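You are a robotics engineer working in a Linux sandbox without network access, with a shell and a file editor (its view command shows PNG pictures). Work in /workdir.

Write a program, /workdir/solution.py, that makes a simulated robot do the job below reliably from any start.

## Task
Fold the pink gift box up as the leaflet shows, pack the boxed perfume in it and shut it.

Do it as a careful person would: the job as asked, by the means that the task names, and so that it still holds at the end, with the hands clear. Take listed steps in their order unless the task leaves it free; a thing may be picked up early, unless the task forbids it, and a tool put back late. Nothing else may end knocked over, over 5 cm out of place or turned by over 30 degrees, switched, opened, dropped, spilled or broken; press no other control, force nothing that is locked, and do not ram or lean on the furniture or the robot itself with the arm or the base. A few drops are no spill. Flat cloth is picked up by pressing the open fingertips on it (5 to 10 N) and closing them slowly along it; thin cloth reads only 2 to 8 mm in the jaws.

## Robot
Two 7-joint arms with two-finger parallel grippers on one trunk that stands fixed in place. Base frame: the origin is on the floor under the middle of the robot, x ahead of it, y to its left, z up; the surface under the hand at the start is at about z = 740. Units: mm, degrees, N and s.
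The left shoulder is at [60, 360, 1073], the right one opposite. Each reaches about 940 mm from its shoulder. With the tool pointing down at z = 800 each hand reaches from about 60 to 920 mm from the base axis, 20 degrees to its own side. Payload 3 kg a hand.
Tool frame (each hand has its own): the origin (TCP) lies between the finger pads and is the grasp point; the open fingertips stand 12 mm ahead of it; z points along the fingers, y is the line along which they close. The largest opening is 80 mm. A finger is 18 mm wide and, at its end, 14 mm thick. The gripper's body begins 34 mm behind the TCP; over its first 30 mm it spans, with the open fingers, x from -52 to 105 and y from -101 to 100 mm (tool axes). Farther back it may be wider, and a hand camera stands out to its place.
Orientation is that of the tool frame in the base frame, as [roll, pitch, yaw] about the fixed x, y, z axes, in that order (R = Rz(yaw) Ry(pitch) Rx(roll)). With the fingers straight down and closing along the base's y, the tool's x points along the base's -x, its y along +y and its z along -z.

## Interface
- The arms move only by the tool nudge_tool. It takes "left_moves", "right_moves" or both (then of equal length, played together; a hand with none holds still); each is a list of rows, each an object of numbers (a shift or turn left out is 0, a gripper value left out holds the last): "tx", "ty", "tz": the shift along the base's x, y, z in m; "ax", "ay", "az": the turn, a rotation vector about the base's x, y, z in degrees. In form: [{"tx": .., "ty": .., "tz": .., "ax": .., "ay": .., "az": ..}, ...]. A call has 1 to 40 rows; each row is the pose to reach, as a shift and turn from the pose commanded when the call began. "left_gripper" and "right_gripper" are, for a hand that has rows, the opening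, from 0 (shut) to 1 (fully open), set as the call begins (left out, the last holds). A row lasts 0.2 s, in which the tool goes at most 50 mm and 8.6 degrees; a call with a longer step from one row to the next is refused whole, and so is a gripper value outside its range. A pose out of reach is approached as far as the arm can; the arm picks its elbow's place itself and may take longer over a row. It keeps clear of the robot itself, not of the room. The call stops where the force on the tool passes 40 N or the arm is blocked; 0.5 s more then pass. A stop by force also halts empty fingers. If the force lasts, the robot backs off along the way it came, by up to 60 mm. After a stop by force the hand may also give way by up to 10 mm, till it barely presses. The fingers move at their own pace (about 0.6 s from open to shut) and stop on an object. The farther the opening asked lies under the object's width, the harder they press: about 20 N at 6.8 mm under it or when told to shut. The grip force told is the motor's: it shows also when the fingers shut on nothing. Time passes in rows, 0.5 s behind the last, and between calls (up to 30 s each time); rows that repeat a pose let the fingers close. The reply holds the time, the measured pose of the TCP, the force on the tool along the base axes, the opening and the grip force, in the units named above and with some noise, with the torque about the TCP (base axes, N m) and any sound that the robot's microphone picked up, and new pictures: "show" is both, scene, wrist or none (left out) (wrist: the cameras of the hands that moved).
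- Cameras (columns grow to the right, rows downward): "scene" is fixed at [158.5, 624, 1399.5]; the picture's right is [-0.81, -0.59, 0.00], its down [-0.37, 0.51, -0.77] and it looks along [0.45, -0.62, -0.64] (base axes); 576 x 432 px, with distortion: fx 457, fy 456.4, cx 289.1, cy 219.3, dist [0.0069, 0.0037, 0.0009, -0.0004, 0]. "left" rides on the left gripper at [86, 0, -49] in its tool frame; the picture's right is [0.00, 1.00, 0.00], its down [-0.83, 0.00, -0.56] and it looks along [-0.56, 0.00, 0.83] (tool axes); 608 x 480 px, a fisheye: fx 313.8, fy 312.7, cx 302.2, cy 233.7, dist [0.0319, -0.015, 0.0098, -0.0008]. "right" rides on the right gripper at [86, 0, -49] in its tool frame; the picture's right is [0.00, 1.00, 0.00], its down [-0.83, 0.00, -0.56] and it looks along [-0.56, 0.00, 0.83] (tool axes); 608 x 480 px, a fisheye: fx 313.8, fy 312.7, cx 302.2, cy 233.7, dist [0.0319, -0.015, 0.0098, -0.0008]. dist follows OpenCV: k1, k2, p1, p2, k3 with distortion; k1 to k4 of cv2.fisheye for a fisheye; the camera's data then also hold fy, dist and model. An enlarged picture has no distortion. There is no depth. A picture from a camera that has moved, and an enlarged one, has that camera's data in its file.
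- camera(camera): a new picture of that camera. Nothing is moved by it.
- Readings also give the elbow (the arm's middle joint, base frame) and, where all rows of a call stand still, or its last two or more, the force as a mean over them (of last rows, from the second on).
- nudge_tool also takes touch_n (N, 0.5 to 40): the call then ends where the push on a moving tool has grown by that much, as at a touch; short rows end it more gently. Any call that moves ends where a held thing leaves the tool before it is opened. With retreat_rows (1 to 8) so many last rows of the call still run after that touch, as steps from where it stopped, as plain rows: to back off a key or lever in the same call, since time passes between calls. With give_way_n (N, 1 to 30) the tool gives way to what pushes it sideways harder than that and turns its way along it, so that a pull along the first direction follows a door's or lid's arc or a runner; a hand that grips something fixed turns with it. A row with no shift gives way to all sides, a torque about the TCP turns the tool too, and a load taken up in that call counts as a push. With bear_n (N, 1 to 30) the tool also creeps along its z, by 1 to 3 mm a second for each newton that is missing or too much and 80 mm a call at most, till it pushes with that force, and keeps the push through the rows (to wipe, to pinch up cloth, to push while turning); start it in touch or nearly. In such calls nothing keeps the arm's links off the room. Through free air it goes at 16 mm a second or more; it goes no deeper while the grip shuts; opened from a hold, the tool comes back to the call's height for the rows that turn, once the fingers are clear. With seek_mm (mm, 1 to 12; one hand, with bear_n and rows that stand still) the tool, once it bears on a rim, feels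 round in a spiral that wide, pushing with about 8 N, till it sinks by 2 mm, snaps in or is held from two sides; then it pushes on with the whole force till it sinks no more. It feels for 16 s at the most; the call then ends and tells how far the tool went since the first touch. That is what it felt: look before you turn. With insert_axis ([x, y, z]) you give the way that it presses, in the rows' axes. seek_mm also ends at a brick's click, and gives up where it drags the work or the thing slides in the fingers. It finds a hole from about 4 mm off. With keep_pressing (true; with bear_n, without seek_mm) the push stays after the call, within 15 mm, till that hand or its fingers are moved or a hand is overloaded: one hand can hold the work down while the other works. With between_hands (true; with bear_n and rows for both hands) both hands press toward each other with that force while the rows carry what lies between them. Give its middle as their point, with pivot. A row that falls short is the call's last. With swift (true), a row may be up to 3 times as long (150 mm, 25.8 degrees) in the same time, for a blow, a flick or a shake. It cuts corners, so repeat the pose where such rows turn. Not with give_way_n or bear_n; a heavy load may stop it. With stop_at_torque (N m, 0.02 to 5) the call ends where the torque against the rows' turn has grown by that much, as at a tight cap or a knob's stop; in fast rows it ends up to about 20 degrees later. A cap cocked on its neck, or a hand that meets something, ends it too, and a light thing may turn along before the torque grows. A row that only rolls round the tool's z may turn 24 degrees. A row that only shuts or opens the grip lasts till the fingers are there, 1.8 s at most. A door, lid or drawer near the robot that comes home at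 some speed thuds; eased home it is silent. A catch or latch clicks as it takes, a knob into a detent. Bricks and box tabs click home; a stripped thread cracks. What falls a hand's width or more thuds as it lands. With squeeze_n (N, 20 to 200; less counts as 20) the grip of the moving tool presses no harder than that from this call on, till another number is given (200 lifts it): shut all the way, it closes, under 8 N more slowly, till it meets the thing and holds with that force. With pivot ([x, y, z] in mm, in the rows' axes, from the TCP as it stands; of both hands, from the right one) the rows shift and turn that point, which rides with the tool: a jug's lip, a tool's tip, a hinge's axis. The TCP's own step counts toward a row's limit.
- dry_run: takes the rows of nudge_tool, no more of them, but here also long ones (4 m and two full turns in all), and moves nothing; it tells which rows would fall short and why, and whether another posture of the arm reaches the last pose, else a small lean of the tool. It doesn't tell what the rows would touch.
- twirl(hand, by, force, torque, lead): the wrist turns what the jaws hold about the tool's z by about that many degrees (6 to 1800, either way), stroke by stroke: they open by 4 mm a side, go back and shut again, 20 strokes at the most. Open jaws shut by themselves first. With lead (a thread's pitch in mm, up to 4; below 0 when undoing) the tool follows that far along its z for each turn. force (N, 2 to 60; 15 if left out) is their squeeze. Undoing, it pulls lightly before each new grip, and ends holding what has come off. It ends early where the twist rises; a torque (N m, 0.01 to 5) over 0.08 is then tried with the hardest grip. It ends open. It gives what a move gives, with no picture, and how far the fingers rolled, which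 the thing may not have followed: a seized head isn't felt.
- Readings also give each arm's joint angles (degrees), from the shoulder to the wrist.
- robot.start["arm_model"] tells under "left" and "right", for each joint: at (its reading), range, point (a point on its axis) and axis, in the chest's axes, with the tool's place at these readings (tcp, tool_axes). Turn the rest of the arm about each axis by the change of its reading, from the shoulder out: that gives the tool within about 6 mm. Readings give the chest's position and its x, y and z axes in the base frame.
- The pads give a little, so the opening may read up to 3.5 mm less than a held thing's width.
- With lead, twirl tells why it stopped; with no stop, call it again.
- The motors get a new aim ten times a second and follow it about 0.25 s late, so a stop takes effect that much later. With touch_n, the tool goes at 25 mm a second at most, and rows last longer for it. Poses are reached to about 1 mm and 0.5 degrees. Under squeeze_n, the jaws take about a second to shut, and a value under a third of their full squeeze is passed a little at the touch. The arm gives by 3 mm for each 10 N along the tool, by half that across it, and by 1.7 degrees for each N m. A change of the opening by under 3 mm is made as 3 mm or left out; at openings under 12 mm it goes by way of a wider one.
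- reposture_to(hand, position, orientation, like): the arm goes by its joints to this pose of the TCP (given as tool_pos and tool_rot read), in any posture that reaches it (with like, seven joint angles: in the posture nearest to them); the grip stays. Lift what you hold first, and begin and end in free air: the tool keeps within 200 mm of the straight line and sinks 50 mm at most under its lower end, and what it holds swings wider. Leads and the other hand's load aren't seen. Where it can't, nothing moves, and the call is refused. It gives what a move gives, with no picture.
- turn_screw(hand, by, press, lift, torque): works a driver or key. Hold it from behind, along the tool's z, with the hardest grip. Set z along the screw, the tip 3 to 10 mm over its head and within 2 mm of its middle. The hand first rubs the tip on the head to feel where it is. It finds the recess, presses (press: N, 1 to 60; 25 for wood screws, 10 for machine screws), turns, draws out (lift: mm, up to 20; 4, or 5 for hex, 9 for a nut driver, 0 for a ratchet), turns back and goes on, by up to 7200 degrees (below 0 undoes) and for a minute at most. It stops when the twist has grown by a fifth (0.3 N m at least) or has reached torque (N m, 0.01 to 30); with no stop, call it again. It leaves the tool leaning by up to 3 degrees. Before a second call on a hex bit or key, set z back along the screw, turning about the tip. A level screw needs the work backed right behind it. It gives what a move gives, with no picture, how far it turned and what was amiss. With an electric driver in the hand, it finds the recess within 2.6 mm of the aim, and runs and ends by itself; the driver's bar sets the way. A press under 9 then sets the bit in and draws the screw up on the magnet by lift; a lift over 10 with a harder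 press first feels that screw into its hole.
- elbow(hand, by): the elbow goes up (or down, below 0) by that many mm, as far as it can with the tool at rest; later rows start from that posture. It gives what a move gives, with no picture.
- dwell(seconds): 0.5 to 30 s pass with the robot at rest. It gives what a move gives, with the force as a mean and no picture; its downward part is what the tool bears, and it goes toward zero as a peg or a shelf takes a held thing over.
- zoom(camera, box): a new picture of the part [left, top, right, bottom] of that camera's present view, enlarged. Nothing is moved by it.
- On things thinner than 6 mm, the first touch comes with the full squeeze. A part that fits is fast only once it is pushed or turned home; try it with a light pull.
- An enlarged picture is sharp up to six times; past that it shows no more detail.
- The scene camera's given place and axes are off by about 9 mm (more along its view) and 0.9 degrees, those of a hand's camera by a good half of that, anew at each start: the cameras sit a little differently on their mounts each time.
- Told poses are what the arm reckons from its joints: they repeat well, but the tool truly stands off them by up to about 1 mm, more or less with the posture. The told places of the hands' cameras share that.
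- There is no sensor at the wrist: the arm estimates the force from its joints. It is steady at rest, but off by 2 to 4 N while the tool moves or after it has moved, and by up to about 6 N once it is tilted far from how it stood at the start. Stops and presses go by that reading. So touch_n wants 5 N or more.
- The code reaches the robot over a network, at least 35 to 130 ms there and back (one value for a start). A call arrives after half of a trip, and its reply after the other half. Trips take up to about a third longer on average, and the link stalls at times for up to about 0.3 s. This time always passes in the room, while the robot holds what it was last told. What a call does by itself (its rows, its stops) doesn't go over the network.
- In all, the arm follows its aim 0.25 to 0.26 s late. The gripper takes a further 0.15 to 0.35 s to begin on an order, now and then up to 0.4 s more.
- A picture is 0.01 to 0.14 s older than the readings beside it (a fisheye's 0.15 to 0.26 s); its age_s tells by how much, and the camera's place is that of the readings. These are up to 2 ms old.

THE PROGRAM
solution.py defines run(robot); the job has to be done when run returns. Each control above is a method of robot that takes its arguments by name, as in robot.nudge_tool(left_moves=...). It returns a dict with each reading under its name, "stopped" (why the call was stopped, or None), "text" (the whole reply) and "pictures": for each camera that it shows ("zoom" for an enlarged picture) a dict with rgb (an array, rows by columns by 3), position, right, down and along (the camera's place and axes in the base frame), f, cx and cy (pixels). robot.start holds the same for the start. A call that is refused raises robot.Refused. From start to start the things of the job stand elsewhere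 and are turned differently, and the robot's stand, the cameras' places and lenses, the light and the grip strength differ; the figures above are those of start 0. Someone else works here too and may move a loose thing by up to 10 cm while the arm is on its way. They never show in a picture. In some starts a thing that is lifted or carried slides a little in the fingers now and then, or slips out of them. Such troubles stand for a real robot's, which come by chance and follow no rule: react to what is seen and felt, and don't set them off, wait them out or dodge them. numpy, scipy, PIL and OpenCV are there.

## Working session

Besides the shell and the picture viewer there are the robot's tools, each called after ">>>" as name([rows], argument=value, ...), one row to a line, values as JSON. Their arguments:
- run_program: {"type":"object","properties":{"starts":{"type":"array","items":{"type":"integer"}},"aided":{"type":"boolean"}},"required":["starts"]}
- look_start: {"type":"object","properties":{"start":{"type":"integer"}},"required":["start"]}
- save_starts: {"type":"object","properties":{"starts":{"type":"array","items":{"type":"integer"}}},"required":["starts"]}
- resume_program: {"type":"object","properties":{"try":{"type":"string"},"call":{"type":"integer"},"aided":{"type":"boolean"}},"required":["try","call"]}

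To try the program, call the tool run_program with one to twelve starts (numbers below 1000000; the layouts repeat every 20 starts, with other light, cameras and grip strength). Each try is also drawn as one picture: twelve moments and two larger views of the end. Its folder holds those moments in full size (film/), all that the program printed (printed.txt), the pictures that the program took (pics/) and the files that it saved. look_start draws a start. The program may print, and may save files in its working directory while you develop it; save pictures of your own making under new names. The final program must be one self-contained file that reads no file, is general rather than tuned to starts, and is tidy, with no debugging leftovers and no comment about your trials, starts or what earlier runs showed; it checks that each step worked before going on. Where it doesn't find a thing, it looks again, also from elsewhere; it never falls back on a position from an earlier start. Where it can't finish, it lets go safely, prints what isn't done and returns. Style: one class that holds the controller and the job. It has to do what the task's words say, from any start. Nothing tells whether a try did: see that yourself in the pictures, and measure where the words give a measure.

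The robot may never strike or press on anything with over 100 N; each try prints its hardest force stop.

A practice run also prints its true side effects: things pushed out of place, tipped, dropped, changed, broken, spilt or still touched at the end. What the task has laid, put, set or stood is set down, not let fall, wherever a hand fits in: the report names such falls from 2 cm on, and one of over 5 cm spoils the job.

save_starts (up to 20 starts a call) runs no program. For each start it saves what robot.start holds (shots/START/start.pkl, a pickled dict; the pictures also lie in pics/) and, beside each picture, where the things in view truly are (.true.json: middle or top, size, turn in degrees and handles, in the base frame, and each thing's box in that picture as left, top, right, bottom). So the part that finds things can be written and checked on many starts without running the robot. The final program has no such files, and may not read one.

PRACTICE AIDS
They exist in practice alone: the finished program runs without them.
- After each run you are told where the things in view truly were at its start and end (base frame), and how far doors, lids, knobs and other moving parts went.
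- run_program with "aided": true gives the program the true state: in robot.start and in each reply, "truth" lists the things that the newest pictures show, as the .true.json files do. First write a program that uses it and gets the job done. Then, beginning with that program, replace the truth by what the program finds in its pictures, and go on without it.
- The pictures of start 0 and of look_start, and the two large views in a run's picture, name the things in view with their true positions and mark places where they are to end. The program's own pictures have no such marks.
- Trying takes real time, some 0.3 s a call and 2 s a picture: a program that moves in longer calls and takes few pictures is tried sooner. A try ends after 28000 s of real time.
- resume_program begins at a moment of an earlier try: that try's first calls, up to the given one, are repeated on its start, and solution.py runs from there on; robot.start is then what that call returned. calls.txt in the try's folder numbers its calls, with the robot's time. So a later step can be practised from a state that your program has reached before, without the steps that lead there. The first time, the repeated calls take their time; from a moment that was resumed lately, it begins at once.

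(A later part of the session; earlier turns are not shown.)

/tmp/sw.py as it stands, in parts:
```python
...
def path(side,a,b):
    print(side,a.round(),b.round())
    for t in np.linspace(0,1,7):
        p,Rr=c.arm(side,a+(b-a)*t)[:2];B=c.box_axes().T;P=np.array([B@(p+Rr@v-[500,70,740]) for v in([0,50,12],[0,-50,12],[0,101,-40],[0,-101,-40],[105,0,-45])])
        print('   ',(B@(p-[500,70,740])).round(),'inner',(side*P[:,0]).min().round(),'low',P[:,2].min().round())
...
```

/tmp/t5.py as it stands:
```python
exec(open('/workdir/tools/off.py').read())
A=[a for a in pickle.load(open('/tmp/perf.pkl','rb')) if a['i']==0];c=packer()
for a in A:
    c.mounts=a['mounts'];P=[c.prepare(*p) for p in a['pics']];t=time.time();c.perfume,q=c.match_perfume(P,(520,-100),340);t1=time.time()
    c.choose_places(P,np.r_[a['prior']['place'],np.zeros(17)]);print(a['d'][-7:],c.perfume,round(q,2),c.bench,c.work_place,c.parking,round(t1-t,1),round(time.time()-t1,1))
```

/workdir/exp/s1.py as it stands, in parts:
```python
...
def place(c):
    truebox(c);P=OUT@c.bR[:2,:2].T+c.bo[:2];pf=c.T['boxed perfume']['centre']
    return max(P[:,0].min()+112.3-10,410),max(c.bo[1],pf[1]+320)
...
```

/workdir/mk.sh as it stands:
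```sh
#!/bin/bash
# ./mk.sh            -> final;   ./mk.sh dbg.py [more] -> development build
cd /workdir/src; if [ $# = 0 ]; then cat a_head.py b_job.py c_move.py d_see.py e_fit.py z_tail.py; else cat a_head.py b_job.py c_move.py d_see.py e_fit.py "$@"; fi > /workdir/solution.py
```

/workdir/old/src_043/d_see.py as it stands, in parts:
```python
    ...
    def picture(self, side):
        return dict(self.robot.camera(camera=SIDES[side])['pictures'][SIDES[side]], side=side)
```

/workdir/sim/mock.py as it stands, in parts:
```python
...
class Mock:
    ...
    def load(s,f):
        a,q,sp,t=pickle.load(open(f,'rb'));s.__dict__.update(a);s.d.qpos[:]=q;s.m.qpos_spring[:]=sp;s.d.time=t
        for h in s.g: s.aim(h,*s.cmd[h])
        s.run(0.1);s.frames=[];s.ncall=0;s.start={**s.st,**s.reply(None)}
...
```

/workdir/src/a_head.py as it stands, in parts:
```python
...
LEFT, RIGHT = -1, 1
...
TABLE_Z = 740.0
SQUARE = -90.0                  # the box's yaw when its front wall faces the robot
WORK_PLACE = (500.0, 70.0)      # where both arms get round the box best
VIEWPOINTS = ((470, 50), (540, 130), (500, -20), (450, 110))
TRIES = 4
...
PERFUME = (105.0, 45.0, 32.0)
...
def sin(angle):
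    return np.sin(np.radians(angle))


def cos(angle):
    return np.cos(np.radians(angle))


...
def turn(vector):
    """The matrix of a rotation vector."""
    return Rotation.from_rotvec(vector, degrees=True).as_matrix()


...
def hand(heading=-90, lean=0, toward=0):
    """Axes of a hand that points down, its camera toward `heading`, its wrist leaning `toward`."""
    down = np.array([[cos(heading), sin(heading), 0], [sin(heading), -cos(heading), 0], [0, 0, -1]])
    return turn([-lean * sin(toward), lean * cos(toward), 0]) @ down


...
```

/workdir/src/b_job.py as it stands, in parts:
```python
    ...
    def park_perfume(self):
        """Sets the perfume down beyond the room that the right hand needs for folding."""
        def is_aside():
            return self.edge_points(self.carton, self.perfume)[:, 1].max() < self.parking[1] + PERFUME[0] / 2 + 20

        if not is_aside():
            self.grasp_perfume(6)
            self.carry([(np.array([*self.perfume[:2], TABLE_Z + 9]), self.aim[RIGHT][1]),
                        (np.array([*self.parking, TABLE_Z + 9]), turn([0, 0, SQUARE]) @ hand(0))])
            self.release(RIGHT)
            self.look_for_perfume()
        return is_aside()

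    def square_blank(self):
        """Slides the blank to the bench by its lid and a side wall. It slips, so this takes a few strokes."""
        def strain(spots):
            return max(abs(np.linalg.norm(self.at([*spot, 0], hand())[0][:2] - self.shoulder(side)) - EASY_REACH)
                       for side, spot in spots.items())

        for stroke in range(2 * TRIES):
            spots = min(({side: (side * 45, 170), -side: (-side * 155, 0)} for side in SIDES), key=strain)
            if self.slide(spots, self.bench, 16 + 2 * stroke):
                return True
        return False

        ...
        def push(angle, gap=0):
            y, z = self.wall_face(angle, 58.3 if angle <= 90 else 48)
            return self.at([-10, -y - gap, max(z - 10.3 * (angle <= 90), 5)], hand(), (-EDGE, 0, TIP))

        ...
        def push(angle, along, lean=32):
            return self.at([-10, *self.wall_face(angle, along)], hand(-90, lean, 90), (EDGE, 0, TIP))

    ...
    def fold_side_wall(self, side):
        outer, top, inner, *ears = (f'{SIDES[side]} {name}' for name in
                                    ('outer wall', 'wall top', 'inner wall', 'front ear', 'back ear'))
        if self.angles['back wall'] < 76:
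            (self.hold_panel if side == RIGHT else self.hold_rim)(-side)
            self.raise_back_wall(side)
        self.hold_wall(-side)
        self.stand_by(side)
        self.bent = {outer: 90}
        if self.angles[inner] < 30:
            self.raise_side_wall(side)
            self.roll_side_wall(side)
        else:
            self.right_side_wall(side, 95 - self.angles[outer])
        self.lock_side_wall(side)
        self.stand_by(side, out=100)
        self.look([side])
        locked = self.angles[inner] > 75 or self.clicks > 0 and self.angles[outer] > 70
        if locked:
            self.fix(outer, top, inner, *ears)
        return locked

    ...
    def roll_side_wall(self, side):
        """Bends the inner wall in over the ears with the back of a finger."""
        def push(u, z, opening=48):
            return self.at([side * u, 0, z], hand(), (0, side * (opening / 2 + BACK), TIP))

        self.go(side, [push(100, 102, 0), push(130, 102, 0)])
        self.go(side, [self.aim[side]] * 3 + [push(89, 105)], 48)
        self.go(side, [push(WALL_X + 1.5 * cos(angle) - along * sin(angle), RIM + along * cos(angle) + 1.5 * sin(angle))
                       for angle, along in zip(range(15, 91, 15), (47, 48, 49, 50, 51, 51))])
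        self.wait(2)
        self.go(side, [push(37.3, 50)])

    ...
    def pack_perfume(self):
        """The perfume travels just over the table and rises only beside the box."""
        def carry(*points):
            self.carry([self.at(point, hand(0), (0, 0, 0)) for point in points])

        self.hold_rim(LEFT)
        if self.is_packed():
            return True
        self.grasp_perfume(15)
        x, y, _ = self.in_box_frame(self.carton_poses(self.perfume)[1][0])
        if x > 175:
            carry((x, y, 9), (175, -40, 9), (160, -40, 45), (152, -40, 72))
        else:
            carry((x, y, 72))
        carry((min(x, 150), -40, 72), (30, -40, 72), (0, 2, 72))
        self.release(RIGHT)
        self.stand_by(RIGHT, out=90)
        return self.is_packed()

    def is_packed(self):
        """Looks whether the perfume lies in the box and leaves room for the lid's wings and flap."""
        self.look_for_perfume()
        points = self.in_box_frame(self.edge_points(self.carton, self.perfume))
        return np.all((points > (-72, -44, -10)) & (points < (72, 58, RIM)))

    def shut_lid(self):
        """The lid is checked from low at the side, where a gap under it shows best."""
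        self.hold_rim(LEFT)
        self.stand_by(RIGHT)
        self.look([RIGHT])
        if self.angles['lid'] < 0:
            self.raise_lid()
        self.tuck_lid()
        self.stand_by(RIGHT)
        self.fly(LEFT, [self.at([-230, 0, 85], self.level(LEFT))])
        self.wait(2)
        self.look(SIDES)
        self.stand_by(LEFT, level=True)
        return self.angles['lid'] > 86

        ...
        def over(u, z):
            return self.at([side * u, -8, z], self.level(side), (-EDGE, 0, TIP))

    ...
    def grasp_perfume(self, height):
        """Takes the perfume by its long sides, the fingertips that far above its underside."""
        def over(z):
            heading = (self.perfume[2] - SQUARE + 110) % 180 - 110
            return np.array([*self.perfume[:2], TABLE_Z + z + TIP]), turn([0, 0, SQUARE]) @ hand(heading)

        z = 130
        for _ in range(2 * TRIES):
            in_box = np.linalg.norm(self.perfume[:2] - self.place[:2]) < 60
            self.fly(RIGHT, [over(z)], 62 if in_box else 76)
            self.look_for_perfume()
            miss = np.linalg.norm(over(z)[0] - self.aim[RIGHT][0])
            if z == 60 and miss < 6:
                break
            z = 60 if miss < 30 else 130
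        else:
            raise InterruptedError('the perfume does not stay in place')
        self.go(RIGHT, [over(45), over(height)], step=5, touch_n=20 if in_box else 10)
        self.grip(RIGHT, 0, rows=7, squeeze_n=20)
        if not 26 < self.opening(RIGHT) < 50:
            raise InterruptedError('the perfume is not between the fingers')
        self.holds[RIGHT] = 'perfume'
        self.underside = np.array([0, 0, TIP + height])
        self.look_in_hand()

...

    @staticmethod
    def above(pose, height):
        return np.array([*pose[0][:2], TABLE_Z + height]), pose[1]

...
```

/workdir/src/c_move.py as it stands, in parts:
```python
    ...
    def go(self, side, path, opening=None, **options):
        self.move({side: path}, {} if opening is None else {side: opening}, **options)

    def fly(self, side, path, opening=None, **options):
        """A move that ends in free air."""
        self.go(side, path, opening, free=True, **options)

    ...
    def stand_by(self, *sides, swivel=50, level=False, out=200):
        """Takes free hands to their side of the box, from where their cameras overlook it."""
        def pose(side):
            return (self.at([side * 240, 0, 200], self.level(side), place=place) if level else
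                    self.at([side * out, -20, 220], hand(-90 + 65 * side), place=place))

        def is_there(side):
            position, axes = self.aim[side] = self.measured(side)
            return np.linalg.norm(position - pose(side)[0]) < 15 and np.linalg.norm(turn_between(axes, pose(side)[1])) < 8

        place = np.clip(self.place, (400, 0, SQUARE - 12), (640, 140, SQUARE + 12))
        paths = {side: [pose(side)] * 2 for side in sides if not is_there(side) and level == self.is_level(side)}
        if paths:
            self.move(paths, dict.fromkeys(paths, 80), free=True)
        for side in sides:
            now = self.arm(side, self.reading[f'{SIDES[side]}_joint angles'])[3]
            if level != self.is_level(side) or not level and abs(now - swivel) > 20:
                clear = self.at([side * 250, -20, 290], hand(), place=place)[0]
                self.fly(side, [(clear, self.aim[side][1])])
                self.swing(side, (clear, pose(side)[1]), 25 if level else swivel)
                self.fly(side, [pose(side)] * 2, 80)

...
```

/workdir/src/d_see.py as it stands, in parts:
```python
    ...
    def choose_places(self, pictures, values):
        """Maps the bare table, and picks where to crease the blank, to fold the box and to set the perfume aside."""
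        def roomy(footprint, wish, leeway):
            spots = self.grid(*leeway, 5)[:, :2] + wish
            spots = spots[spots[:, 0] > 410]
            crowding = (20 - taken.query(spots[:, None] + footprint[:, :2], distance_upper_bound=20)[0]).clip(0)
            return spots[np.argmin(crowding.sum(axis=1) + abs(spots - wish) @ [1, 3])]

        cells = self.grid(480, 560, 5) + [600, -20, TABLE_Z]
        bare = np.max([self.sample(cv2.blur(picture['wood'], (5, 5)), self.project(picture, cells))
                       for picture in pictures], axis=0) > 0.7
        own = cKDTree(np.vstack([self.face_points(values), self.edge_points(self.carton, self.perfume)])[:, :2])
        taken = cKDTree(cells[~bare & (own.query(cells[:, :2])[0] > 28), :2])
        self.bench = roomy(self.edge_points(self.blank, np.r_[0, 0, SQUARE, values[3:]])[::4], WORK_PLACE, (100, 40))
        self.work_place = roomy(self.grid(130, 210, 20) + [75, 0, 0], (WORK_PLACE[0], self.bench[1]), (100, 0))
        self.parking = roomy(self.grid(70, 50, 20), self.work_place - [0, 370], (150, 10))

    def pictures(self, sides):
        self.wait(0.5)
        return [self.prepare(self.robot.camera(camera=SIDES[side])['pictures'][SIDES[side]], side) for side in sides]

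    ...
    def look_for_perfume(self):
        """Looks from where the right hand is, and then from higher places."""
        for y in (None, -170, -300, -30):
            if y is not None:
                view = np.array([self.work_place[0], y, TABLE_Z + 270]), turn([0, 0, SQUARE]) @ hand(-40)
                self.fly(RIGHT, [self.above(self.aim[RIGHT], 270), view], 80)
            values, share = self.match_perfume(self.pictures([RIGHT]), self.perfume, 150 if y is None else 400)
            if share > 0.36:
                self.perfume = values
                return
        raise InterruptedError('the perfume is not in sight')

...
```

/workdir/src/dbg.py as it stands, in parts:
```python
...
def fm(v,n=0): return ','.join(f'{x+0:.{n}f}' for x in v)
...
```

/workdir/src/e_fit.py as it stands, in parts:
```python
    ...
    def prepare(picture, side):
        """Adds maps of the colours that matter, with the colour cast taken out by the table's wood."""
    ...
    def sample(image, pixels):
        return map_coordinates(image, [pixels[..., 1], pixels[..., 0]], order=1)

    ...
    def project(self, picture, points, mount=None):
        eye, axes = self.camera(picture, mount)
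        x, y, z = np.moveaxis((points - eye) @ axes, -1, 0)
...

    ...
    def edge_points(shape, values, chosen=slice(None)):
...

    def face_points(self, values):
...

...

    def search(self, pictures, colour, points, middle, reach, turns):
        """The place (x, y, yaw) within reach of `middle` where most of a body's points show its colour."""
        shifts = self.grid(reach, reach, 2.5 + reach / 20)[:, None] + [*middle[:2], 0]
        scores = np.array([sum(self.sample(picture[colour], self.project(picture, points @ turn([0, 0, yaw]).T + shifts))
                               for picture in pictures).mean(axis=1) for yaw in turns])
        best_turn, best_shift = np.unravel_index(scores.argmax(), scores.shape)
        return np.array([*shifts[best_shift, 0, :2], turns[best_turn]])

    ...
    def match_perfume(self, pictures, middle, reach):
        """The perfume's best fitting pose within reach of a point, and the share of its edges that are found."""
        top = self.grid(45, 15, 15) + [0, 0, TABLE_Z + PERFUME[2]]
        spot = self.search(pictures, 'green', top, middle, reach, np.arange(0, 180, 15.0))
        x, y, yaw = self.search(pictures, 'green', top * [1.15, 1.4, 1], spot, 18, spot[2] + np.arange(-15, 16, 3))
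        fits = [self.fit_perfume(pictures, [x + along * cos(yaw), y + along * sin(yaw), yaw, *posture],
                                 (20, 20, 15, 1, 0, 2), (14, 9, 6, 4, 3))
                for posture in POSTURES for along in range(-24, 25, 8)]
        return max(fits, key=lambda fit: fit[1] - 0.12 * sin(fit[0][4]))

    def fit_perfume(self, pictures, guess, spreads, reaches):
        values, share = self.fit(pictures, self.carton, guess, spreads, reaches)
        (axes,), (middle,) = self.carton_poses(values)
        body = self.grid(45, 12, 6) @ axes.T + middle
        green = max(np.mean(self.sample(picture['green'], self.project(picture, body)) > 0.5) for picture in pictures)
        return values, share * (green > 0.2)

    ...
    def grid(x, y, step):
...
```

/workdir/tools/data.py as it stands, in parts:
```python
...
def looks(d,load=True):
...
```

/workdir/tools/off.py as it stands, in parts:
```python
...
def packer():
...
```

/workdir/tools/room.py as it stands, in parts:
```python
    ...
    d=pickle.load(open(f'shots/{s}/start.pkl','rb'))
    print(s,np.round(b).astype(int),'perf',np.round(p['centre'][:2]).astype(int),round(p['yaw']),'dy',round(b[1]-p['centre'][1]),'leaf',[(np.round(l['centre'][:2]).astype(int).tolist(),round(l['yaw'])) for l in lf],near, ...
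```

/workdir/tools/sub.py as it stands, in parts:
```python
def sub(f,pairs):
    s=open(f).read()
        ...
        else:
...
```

View /workdir/view/a.png

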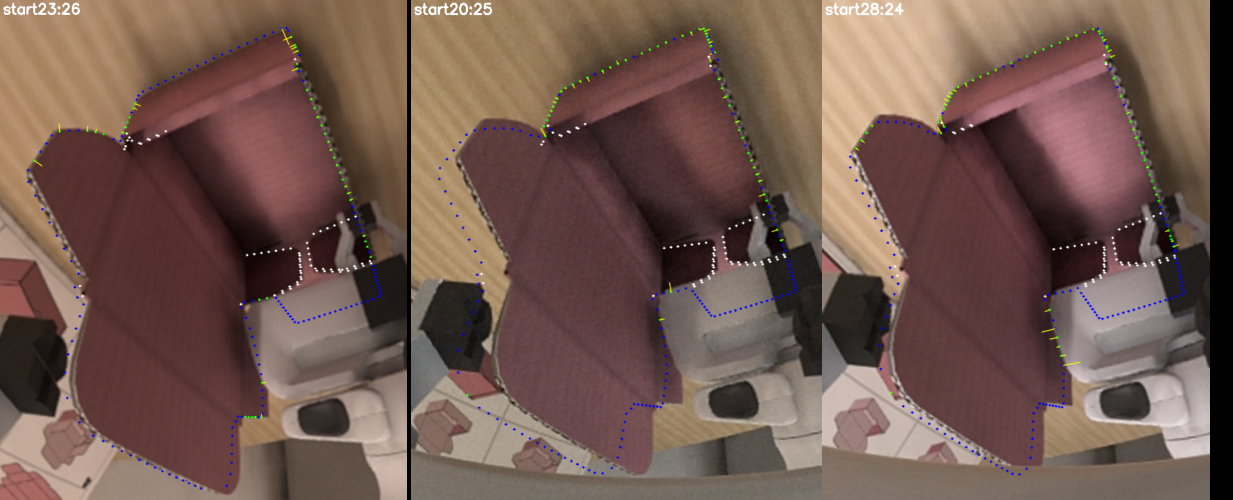

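```bash
cd /workdir; export OMP_NUM_THREADS=1 OPENBLAS_NUM_THREADS=1
python - <<'E'
import sys;sys.path.insert(0,'/workdir/tools')
from sub import sub
sub('src/b_job.py',[
("self.bent = {outer: 90}","self.bent = {'back wall': 88, outer: 90}"),
("self.go(side, [push(100, 102, 0), push(130, 102, 0)])","self.go(side, [push(100, 109, 0), push(130, 104, 0)], step=12)"),
("""        if self.is_packed():
            return True
""","""        if self.is_perfume_at_box() and self.is_packed():
            return True
"""),
("""        self.stand_by(RIGHT, out=90)
        return self.is_packed()
""","""        return self.is_packed()
"""),
("""        self.look_for_perfume()
        points =""","""        self.stand_by(RIGHT, out=90)
        self.look_for_perfume()
        points ="""),
("    def shut_lid(self):","""    def is_perfume_at_box(self):
        return np.linalg.norm(self.perfume[:2] - self.place[:2]) < 90

    def shut_lid(self):"""),
("""            in_box = np.linalg.norm(self.perfume[:2] - self.place[:2]) < 60
            self.fly(RIGHT, [over(z)], 62 if in_box else 76)""","""            self.fly(RIGHT, [over(z)], 62 if self.is_perfume_at_box() else 76)"""),
("touch_n=20 if in_box else 10","touch_n=20 if self.is_perfume_at_box() else 10"),
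("16 + 2 * stroke","12 + 2 * stroke"),
])
sub('src/c_move.py',[("(400, 0, SQUARE - 12)","(430, 0, SQUARE - 12)")])
sub('src/d_see.py',[
(("            spots = spots[spots","        cells = "),'''            spots = spots[spots[:, 0] > NEAREST]
            crowding = (30 - taken.query(spots[:, None] + footprint[:, :2], distance_upper_bound=30)[0]).clip(0)
            return spots[np.argmin(np.sum(crowding ** 2, axis=1) / 10 + abs(spots - wish) @ [1, 3])]

'''),
(("        self.bench = roomy","    def pictures"),'''        self.bench = roomy(self.face_points(np.r_[18, 0, SQUARE, values[3:]]), WORK_PLACE, (120, 40))
        self.work_place = roomy(self.grid(120, 200, 20) + [75, 0, 0], (WORK_PLACE[0], self.bench[1]), (100, 0))
        self.parking = roomy(self.grid(60, 40, 20), self.work_place - [0, 370], (150, 10))

'''),
(('''        """Looks from where the right hand is''',"            if share > 0.36:\n                self.perfume = values\n                return"),
'''        """Looks from where the right hand is, and then from other sides, as its glossy top may glare."""
        for view in (None, (-110, -290, -90), (0, -470, 0), (0, -130, -25), (120, -330, 30)):
            if view:
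                x, y = self.work_place + view[:2]
                pose = np.array([max(x, 400), y, TABLE_Z + 240]), turn([0, 0, SQUARE]) @ hand(view[2])
                self.fly(RIGHT, [self.above(self.aim[RIGHT], 240), pose], 80)
            values, share = self.match_perfume(self.pictures([RIGHT]), self.perfume, 400 if view else 150)
'''),
])
sub('src/a_head.py',[("VIEWPOINTS =","NEAREST = 385.0                 # the arms cannot work on a box that lies nearer\nVIEWPOINTS =")])
sub('src/e_fit.py',[
("middle, reach, turns):\n        \"\"\"The place","middle, reach, turns, weights=1):\n        \"\"\"The place"),
(("        scores = np.array([sum(","        best_turn, best"),'''        scores = np.array([sum(self.sample(picture[colour], self.project(picture, points @ turn([0, 0, yaw]).T + shifts))
                               * weights for picture in pictures).sum(axis=1) for yaw in turns])
'''),
(("        top = self.grid(45, 15, 15)","        fits = ["),'''        points = self.grid(72, 36, 9) + [0, 0, TABLE_Z + PERFUME[2]]
        weights = np.where(np.all(abs(points[:, :2]) < np.divide(PERFUME[:2], 2), axis=1), 1, -0.3)
        spot = self.search(pictures, 'green', points[::2], middle, reach, np.arange(0, 180, 15.0), weights[::2])
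        x, y, yaw = self.search(pictures, 'green', points, spot, 18, spot[2] + np.arange(-15, 16, 3), weights)
'''),
(("        green = max(np.mean","    @staticmethod\n    def grid"),'''        green = max(self.sample(picture['green'], self.project(picture, body)).mean() for picture in pictures)
        self.green = green, share
        return values, share * np.interp(green, [-0.5, 0, 0.3], [0, 0.75, 1])

'''),
])
E
cat > /tmp/t7.py <<'E'
exec(open('/workdir/tools/off.py').read())
A=[a for a in pickle.load(open('/tmp/perf.pkl','rb')) if '/044' not in a['d']]
for d in sorted(glob.glob('/workdir/runs/044*')):
    for i,r in enumerate(looks(d)):
        t=r['truth'].get('boxed perfume')
        if r['kind']=='look' or not t: continue
        for S in ([r['shots']] if i==0 else [[s] for s in r['shots']]):
            A.append(dict(d=d,i=i,step=r['step'],mounts=r['after']['mounts'],pics=[(s['pic'],s['side']) for s in S],t=t,prior=r['after'],reading=S[0]['reading']))
pickle.dump(A,open('/tmp/perf.pkl','wb'))
E
python /tmp/t7.py
cat > /tmp/t4.py <<'E'
exec(open('/workdir/tools/off.py').read())
from multiprocessing import Pool
A=pickle.load(open('/tmp/perf.pkl','rb'));c=packer();G={}
def one(n):
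    a=A[n];rng=np.random.default_rng(n)
    c.mounts=a['mounts'];P=[c.prepare(*p) for p in a['pics']];t=a['t'];T=np.r_[t['centre'][:2],t['yaw'],0,0,t['centre'][2]-740];z=a['reading']['right_tool_pos'][2]-740
    px=c.project(P[0],c.edge_points(c.carton,T));out=px[:,1].min()<5
    if a['i']==0: k='survey';v,q=c.match_perfume(P,(520,-100),340)
    elif a['reading']['right_opening']<50:
        k='hand'+str(int(z>50));s=rng.uniform(-1,1,3)*(12,10,7);v,q=c.fit_perfume(P,T+np.r_[s[0]*cos(T[2]),s[0]*sin(T[2]),0,s[1],0,s[2]],(10,10,3,10,0,10),(45,30,22,15,9,6,4,3))
    else: k='out' if out else 'z%d'%(round(z/70)*70);v,q=c.match_perfume(P,T[:2]+rng.uniform(-90,90,2),150 if z<240 else 400)
    c.fit_perfume(P,v,(1,1,1,1,0,1),(3,))
    e=v-T;e[2]=(e[2]+90)%180-90
    if (abs(e[:3]).max()>5)==(q>.36) and k!='out' or q>.3 and abs(e[:3]).max()>5 or k!='out' and q<.42: print(a['d'][-11:],a['i'],k,e,round(q,2),fm(c.green,2))
    return k,np.r_[e,q,c.green[0]]
for k,g in Pool(2).map(one,range(len(A))): G.setdefault(k,[]).append(g)
for k,g in G.items():
    g=np.array(g);print(k,len(g),'max',abs(g[:,:6]).max(0),'q',fm(np.percentile(g[:,6],[0,50,100]),2),'green',g[:,7].min().round(2))
E
time python /tmp/t4.py; sed -i "s/c.choose_places(P,np.r_\[a\['prior'\]\['place'\]/c.choose_places(P,np.r_[a['prior']['place']/" /tmp/t5.py; python /tmp/t5.py | cut -c1-8,52-
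```

```text
/041_start1 37 z210 [-2.9 16.8  0.6 -0.1 90.   3.4] 0.6 0.92,0.59
044_start23 46 out [-31.   33.   88.9  -0.    0.    0. ] 0.32 0.00,0.42
044_start30 32 z280 [ 2.2  1.9  0.7 -0.   0.  -0.3] 0.4 0.06,0.52
044_start30 38 z280 [-0.3  1.8 -0.2 -0.   0.  -0.6] 0.42 0.14,0.57
044_start30 41 z280 [ 2.3  1.8  1.1 -0.   0.  -0.3] 0.39 0.05,0.57
043_start15 45 z210 [-3.7 -9.5  0.5 -0.1 90.   3.6] 0.61 0.70,0.55
044_start28 35 out [-28.9  22.5 -81.1  -0.    0.   -0. ] 0.31 0.04,0.44
044_start28 43 z210 [-2.3 13.8  0.6 -0.  90.   3.7] 0.59 0.58,0.53
survey 16 max [1.5 2.8 0.7 0.3 0.  0.5] q 0.55,0.68,0.79 green 0.88
z140 52 max [2.3 3.3 0.6 0.2 0.  2. ] q 0.54,0.78,0.91 green 0.33
z70 30 max [2.7 2.4 0.5 0.3 0.  2.3] q 0.65,0.81,0.93 green 0.64
hand0 31 max [2.7 2.8 0.5 0.5 0.  2.5] q 0.68,0.80,0.93 green 0.55
hand1 14 max [2.4 2.2 0.6 1.  0.  2.1] q 0.57,0.71,0.83 green 0.55
z210 12 max [ 3.7 16.8  0.9  0.1 90.   3.7] q 0.45,0.54,0.61 green 0.27
out 33 max [424.  394.8  88.9   0.1  90.    6.9] q 0.00,0.32,0.83 green -0.14
z280 9 max [2.4 2.5 1.4 0.  0.  0.7] q 0.39,0.48,0.54 green 0.05
start12  0.6 [435.  70.] [500.  70.] [ 500. -300.] 0.9 0.1
start13  0.66 [410.  70.] [490.  70.] [ 490. -300.] 0.9 0.1
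start15  0.61 [495.  70.] [500.  70.] [ 500. -300.] 0.8 0.1
start16  0.71 [465.  70.] [500.  70.] [ 500. -300.] 0.9 0.1
start17  0.6 [570.  70.] [530.  70.] [ 540. -300.] 0.9 0.1
_start5  0.55 [500.  70.] [500.  70.] [ 500. -300.] 0.9 0.1
_start6  0.75 [390.  70.] [455.  70.] [ 455. -300.] 0.9 0.1
_start7  0.66 [495.  70.] [500.  70.] [ 500. -300.] 0.9 0.1
_start1 [485.  70.] [500.  70.] [ 500. -300.] 0.9 0.1
_start9  0.76 [500.  70.] [500.  70.] [ 500. -300.] 0.9 0.1
start20  0.74 [500.  70.] [500.  70.] [ 500. -300.] 0.9 0.1
start22  0.69 [420.  70.] [490.  70.] [ 490. -300.] 0.9 0.1
start23  0.69 [425.  70.] [500.  70.] [ 500. -300.] 1.0 0.1
start26  0.69 [390.  70.] [455.  70.] [ 455. -300.] 0.9 0.1
start28  0.79 [445.  70.] [500.  70.] [ 500. -300.] 0.9 0.1
start30  0.65 [490.  70.] [500.  70.] [ 500. -300.] 0.9 0.1
real	0m21.704s
user	0m39.608s
sys	0m0.796s
```

```bash
cd /workdir; export OMP_NUM_THREADS=1 OPENBLAS_NUM_THREADS=1
sed -i 's/0.12 \* sin(fit/0.25 * sin(fit/' src/e_fit.py; python /tmp/t4.py | grep -E 'z210|z140'; sed -i '/self.green = green, share/d' src/e_fit.py; ./mk.sh dbg.py; python -c "import solution"; python -m pyflakes solution.py 2>&1 | head -5
```

```text
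044_start28 43 z210 [ 4.  13.9  0.4 -0.   0.  -3. ] 0.47 0.88,0.43
/041_start1 37 z210 [ 3.7 16.7  0.5 -0.   0.  -3. ] 0.44 0.79,0.46
z140 52 max [2.3 3.3 0.6 0.2 0.  2. ] q 0.54,0.78,0.91 green 0.33
z210 12 max [ 4.  16.7  0.9  0.1  0.   3.3] q 0.44,0.49,0.56 green 0.68
python3.13: No module named pyflakes
```

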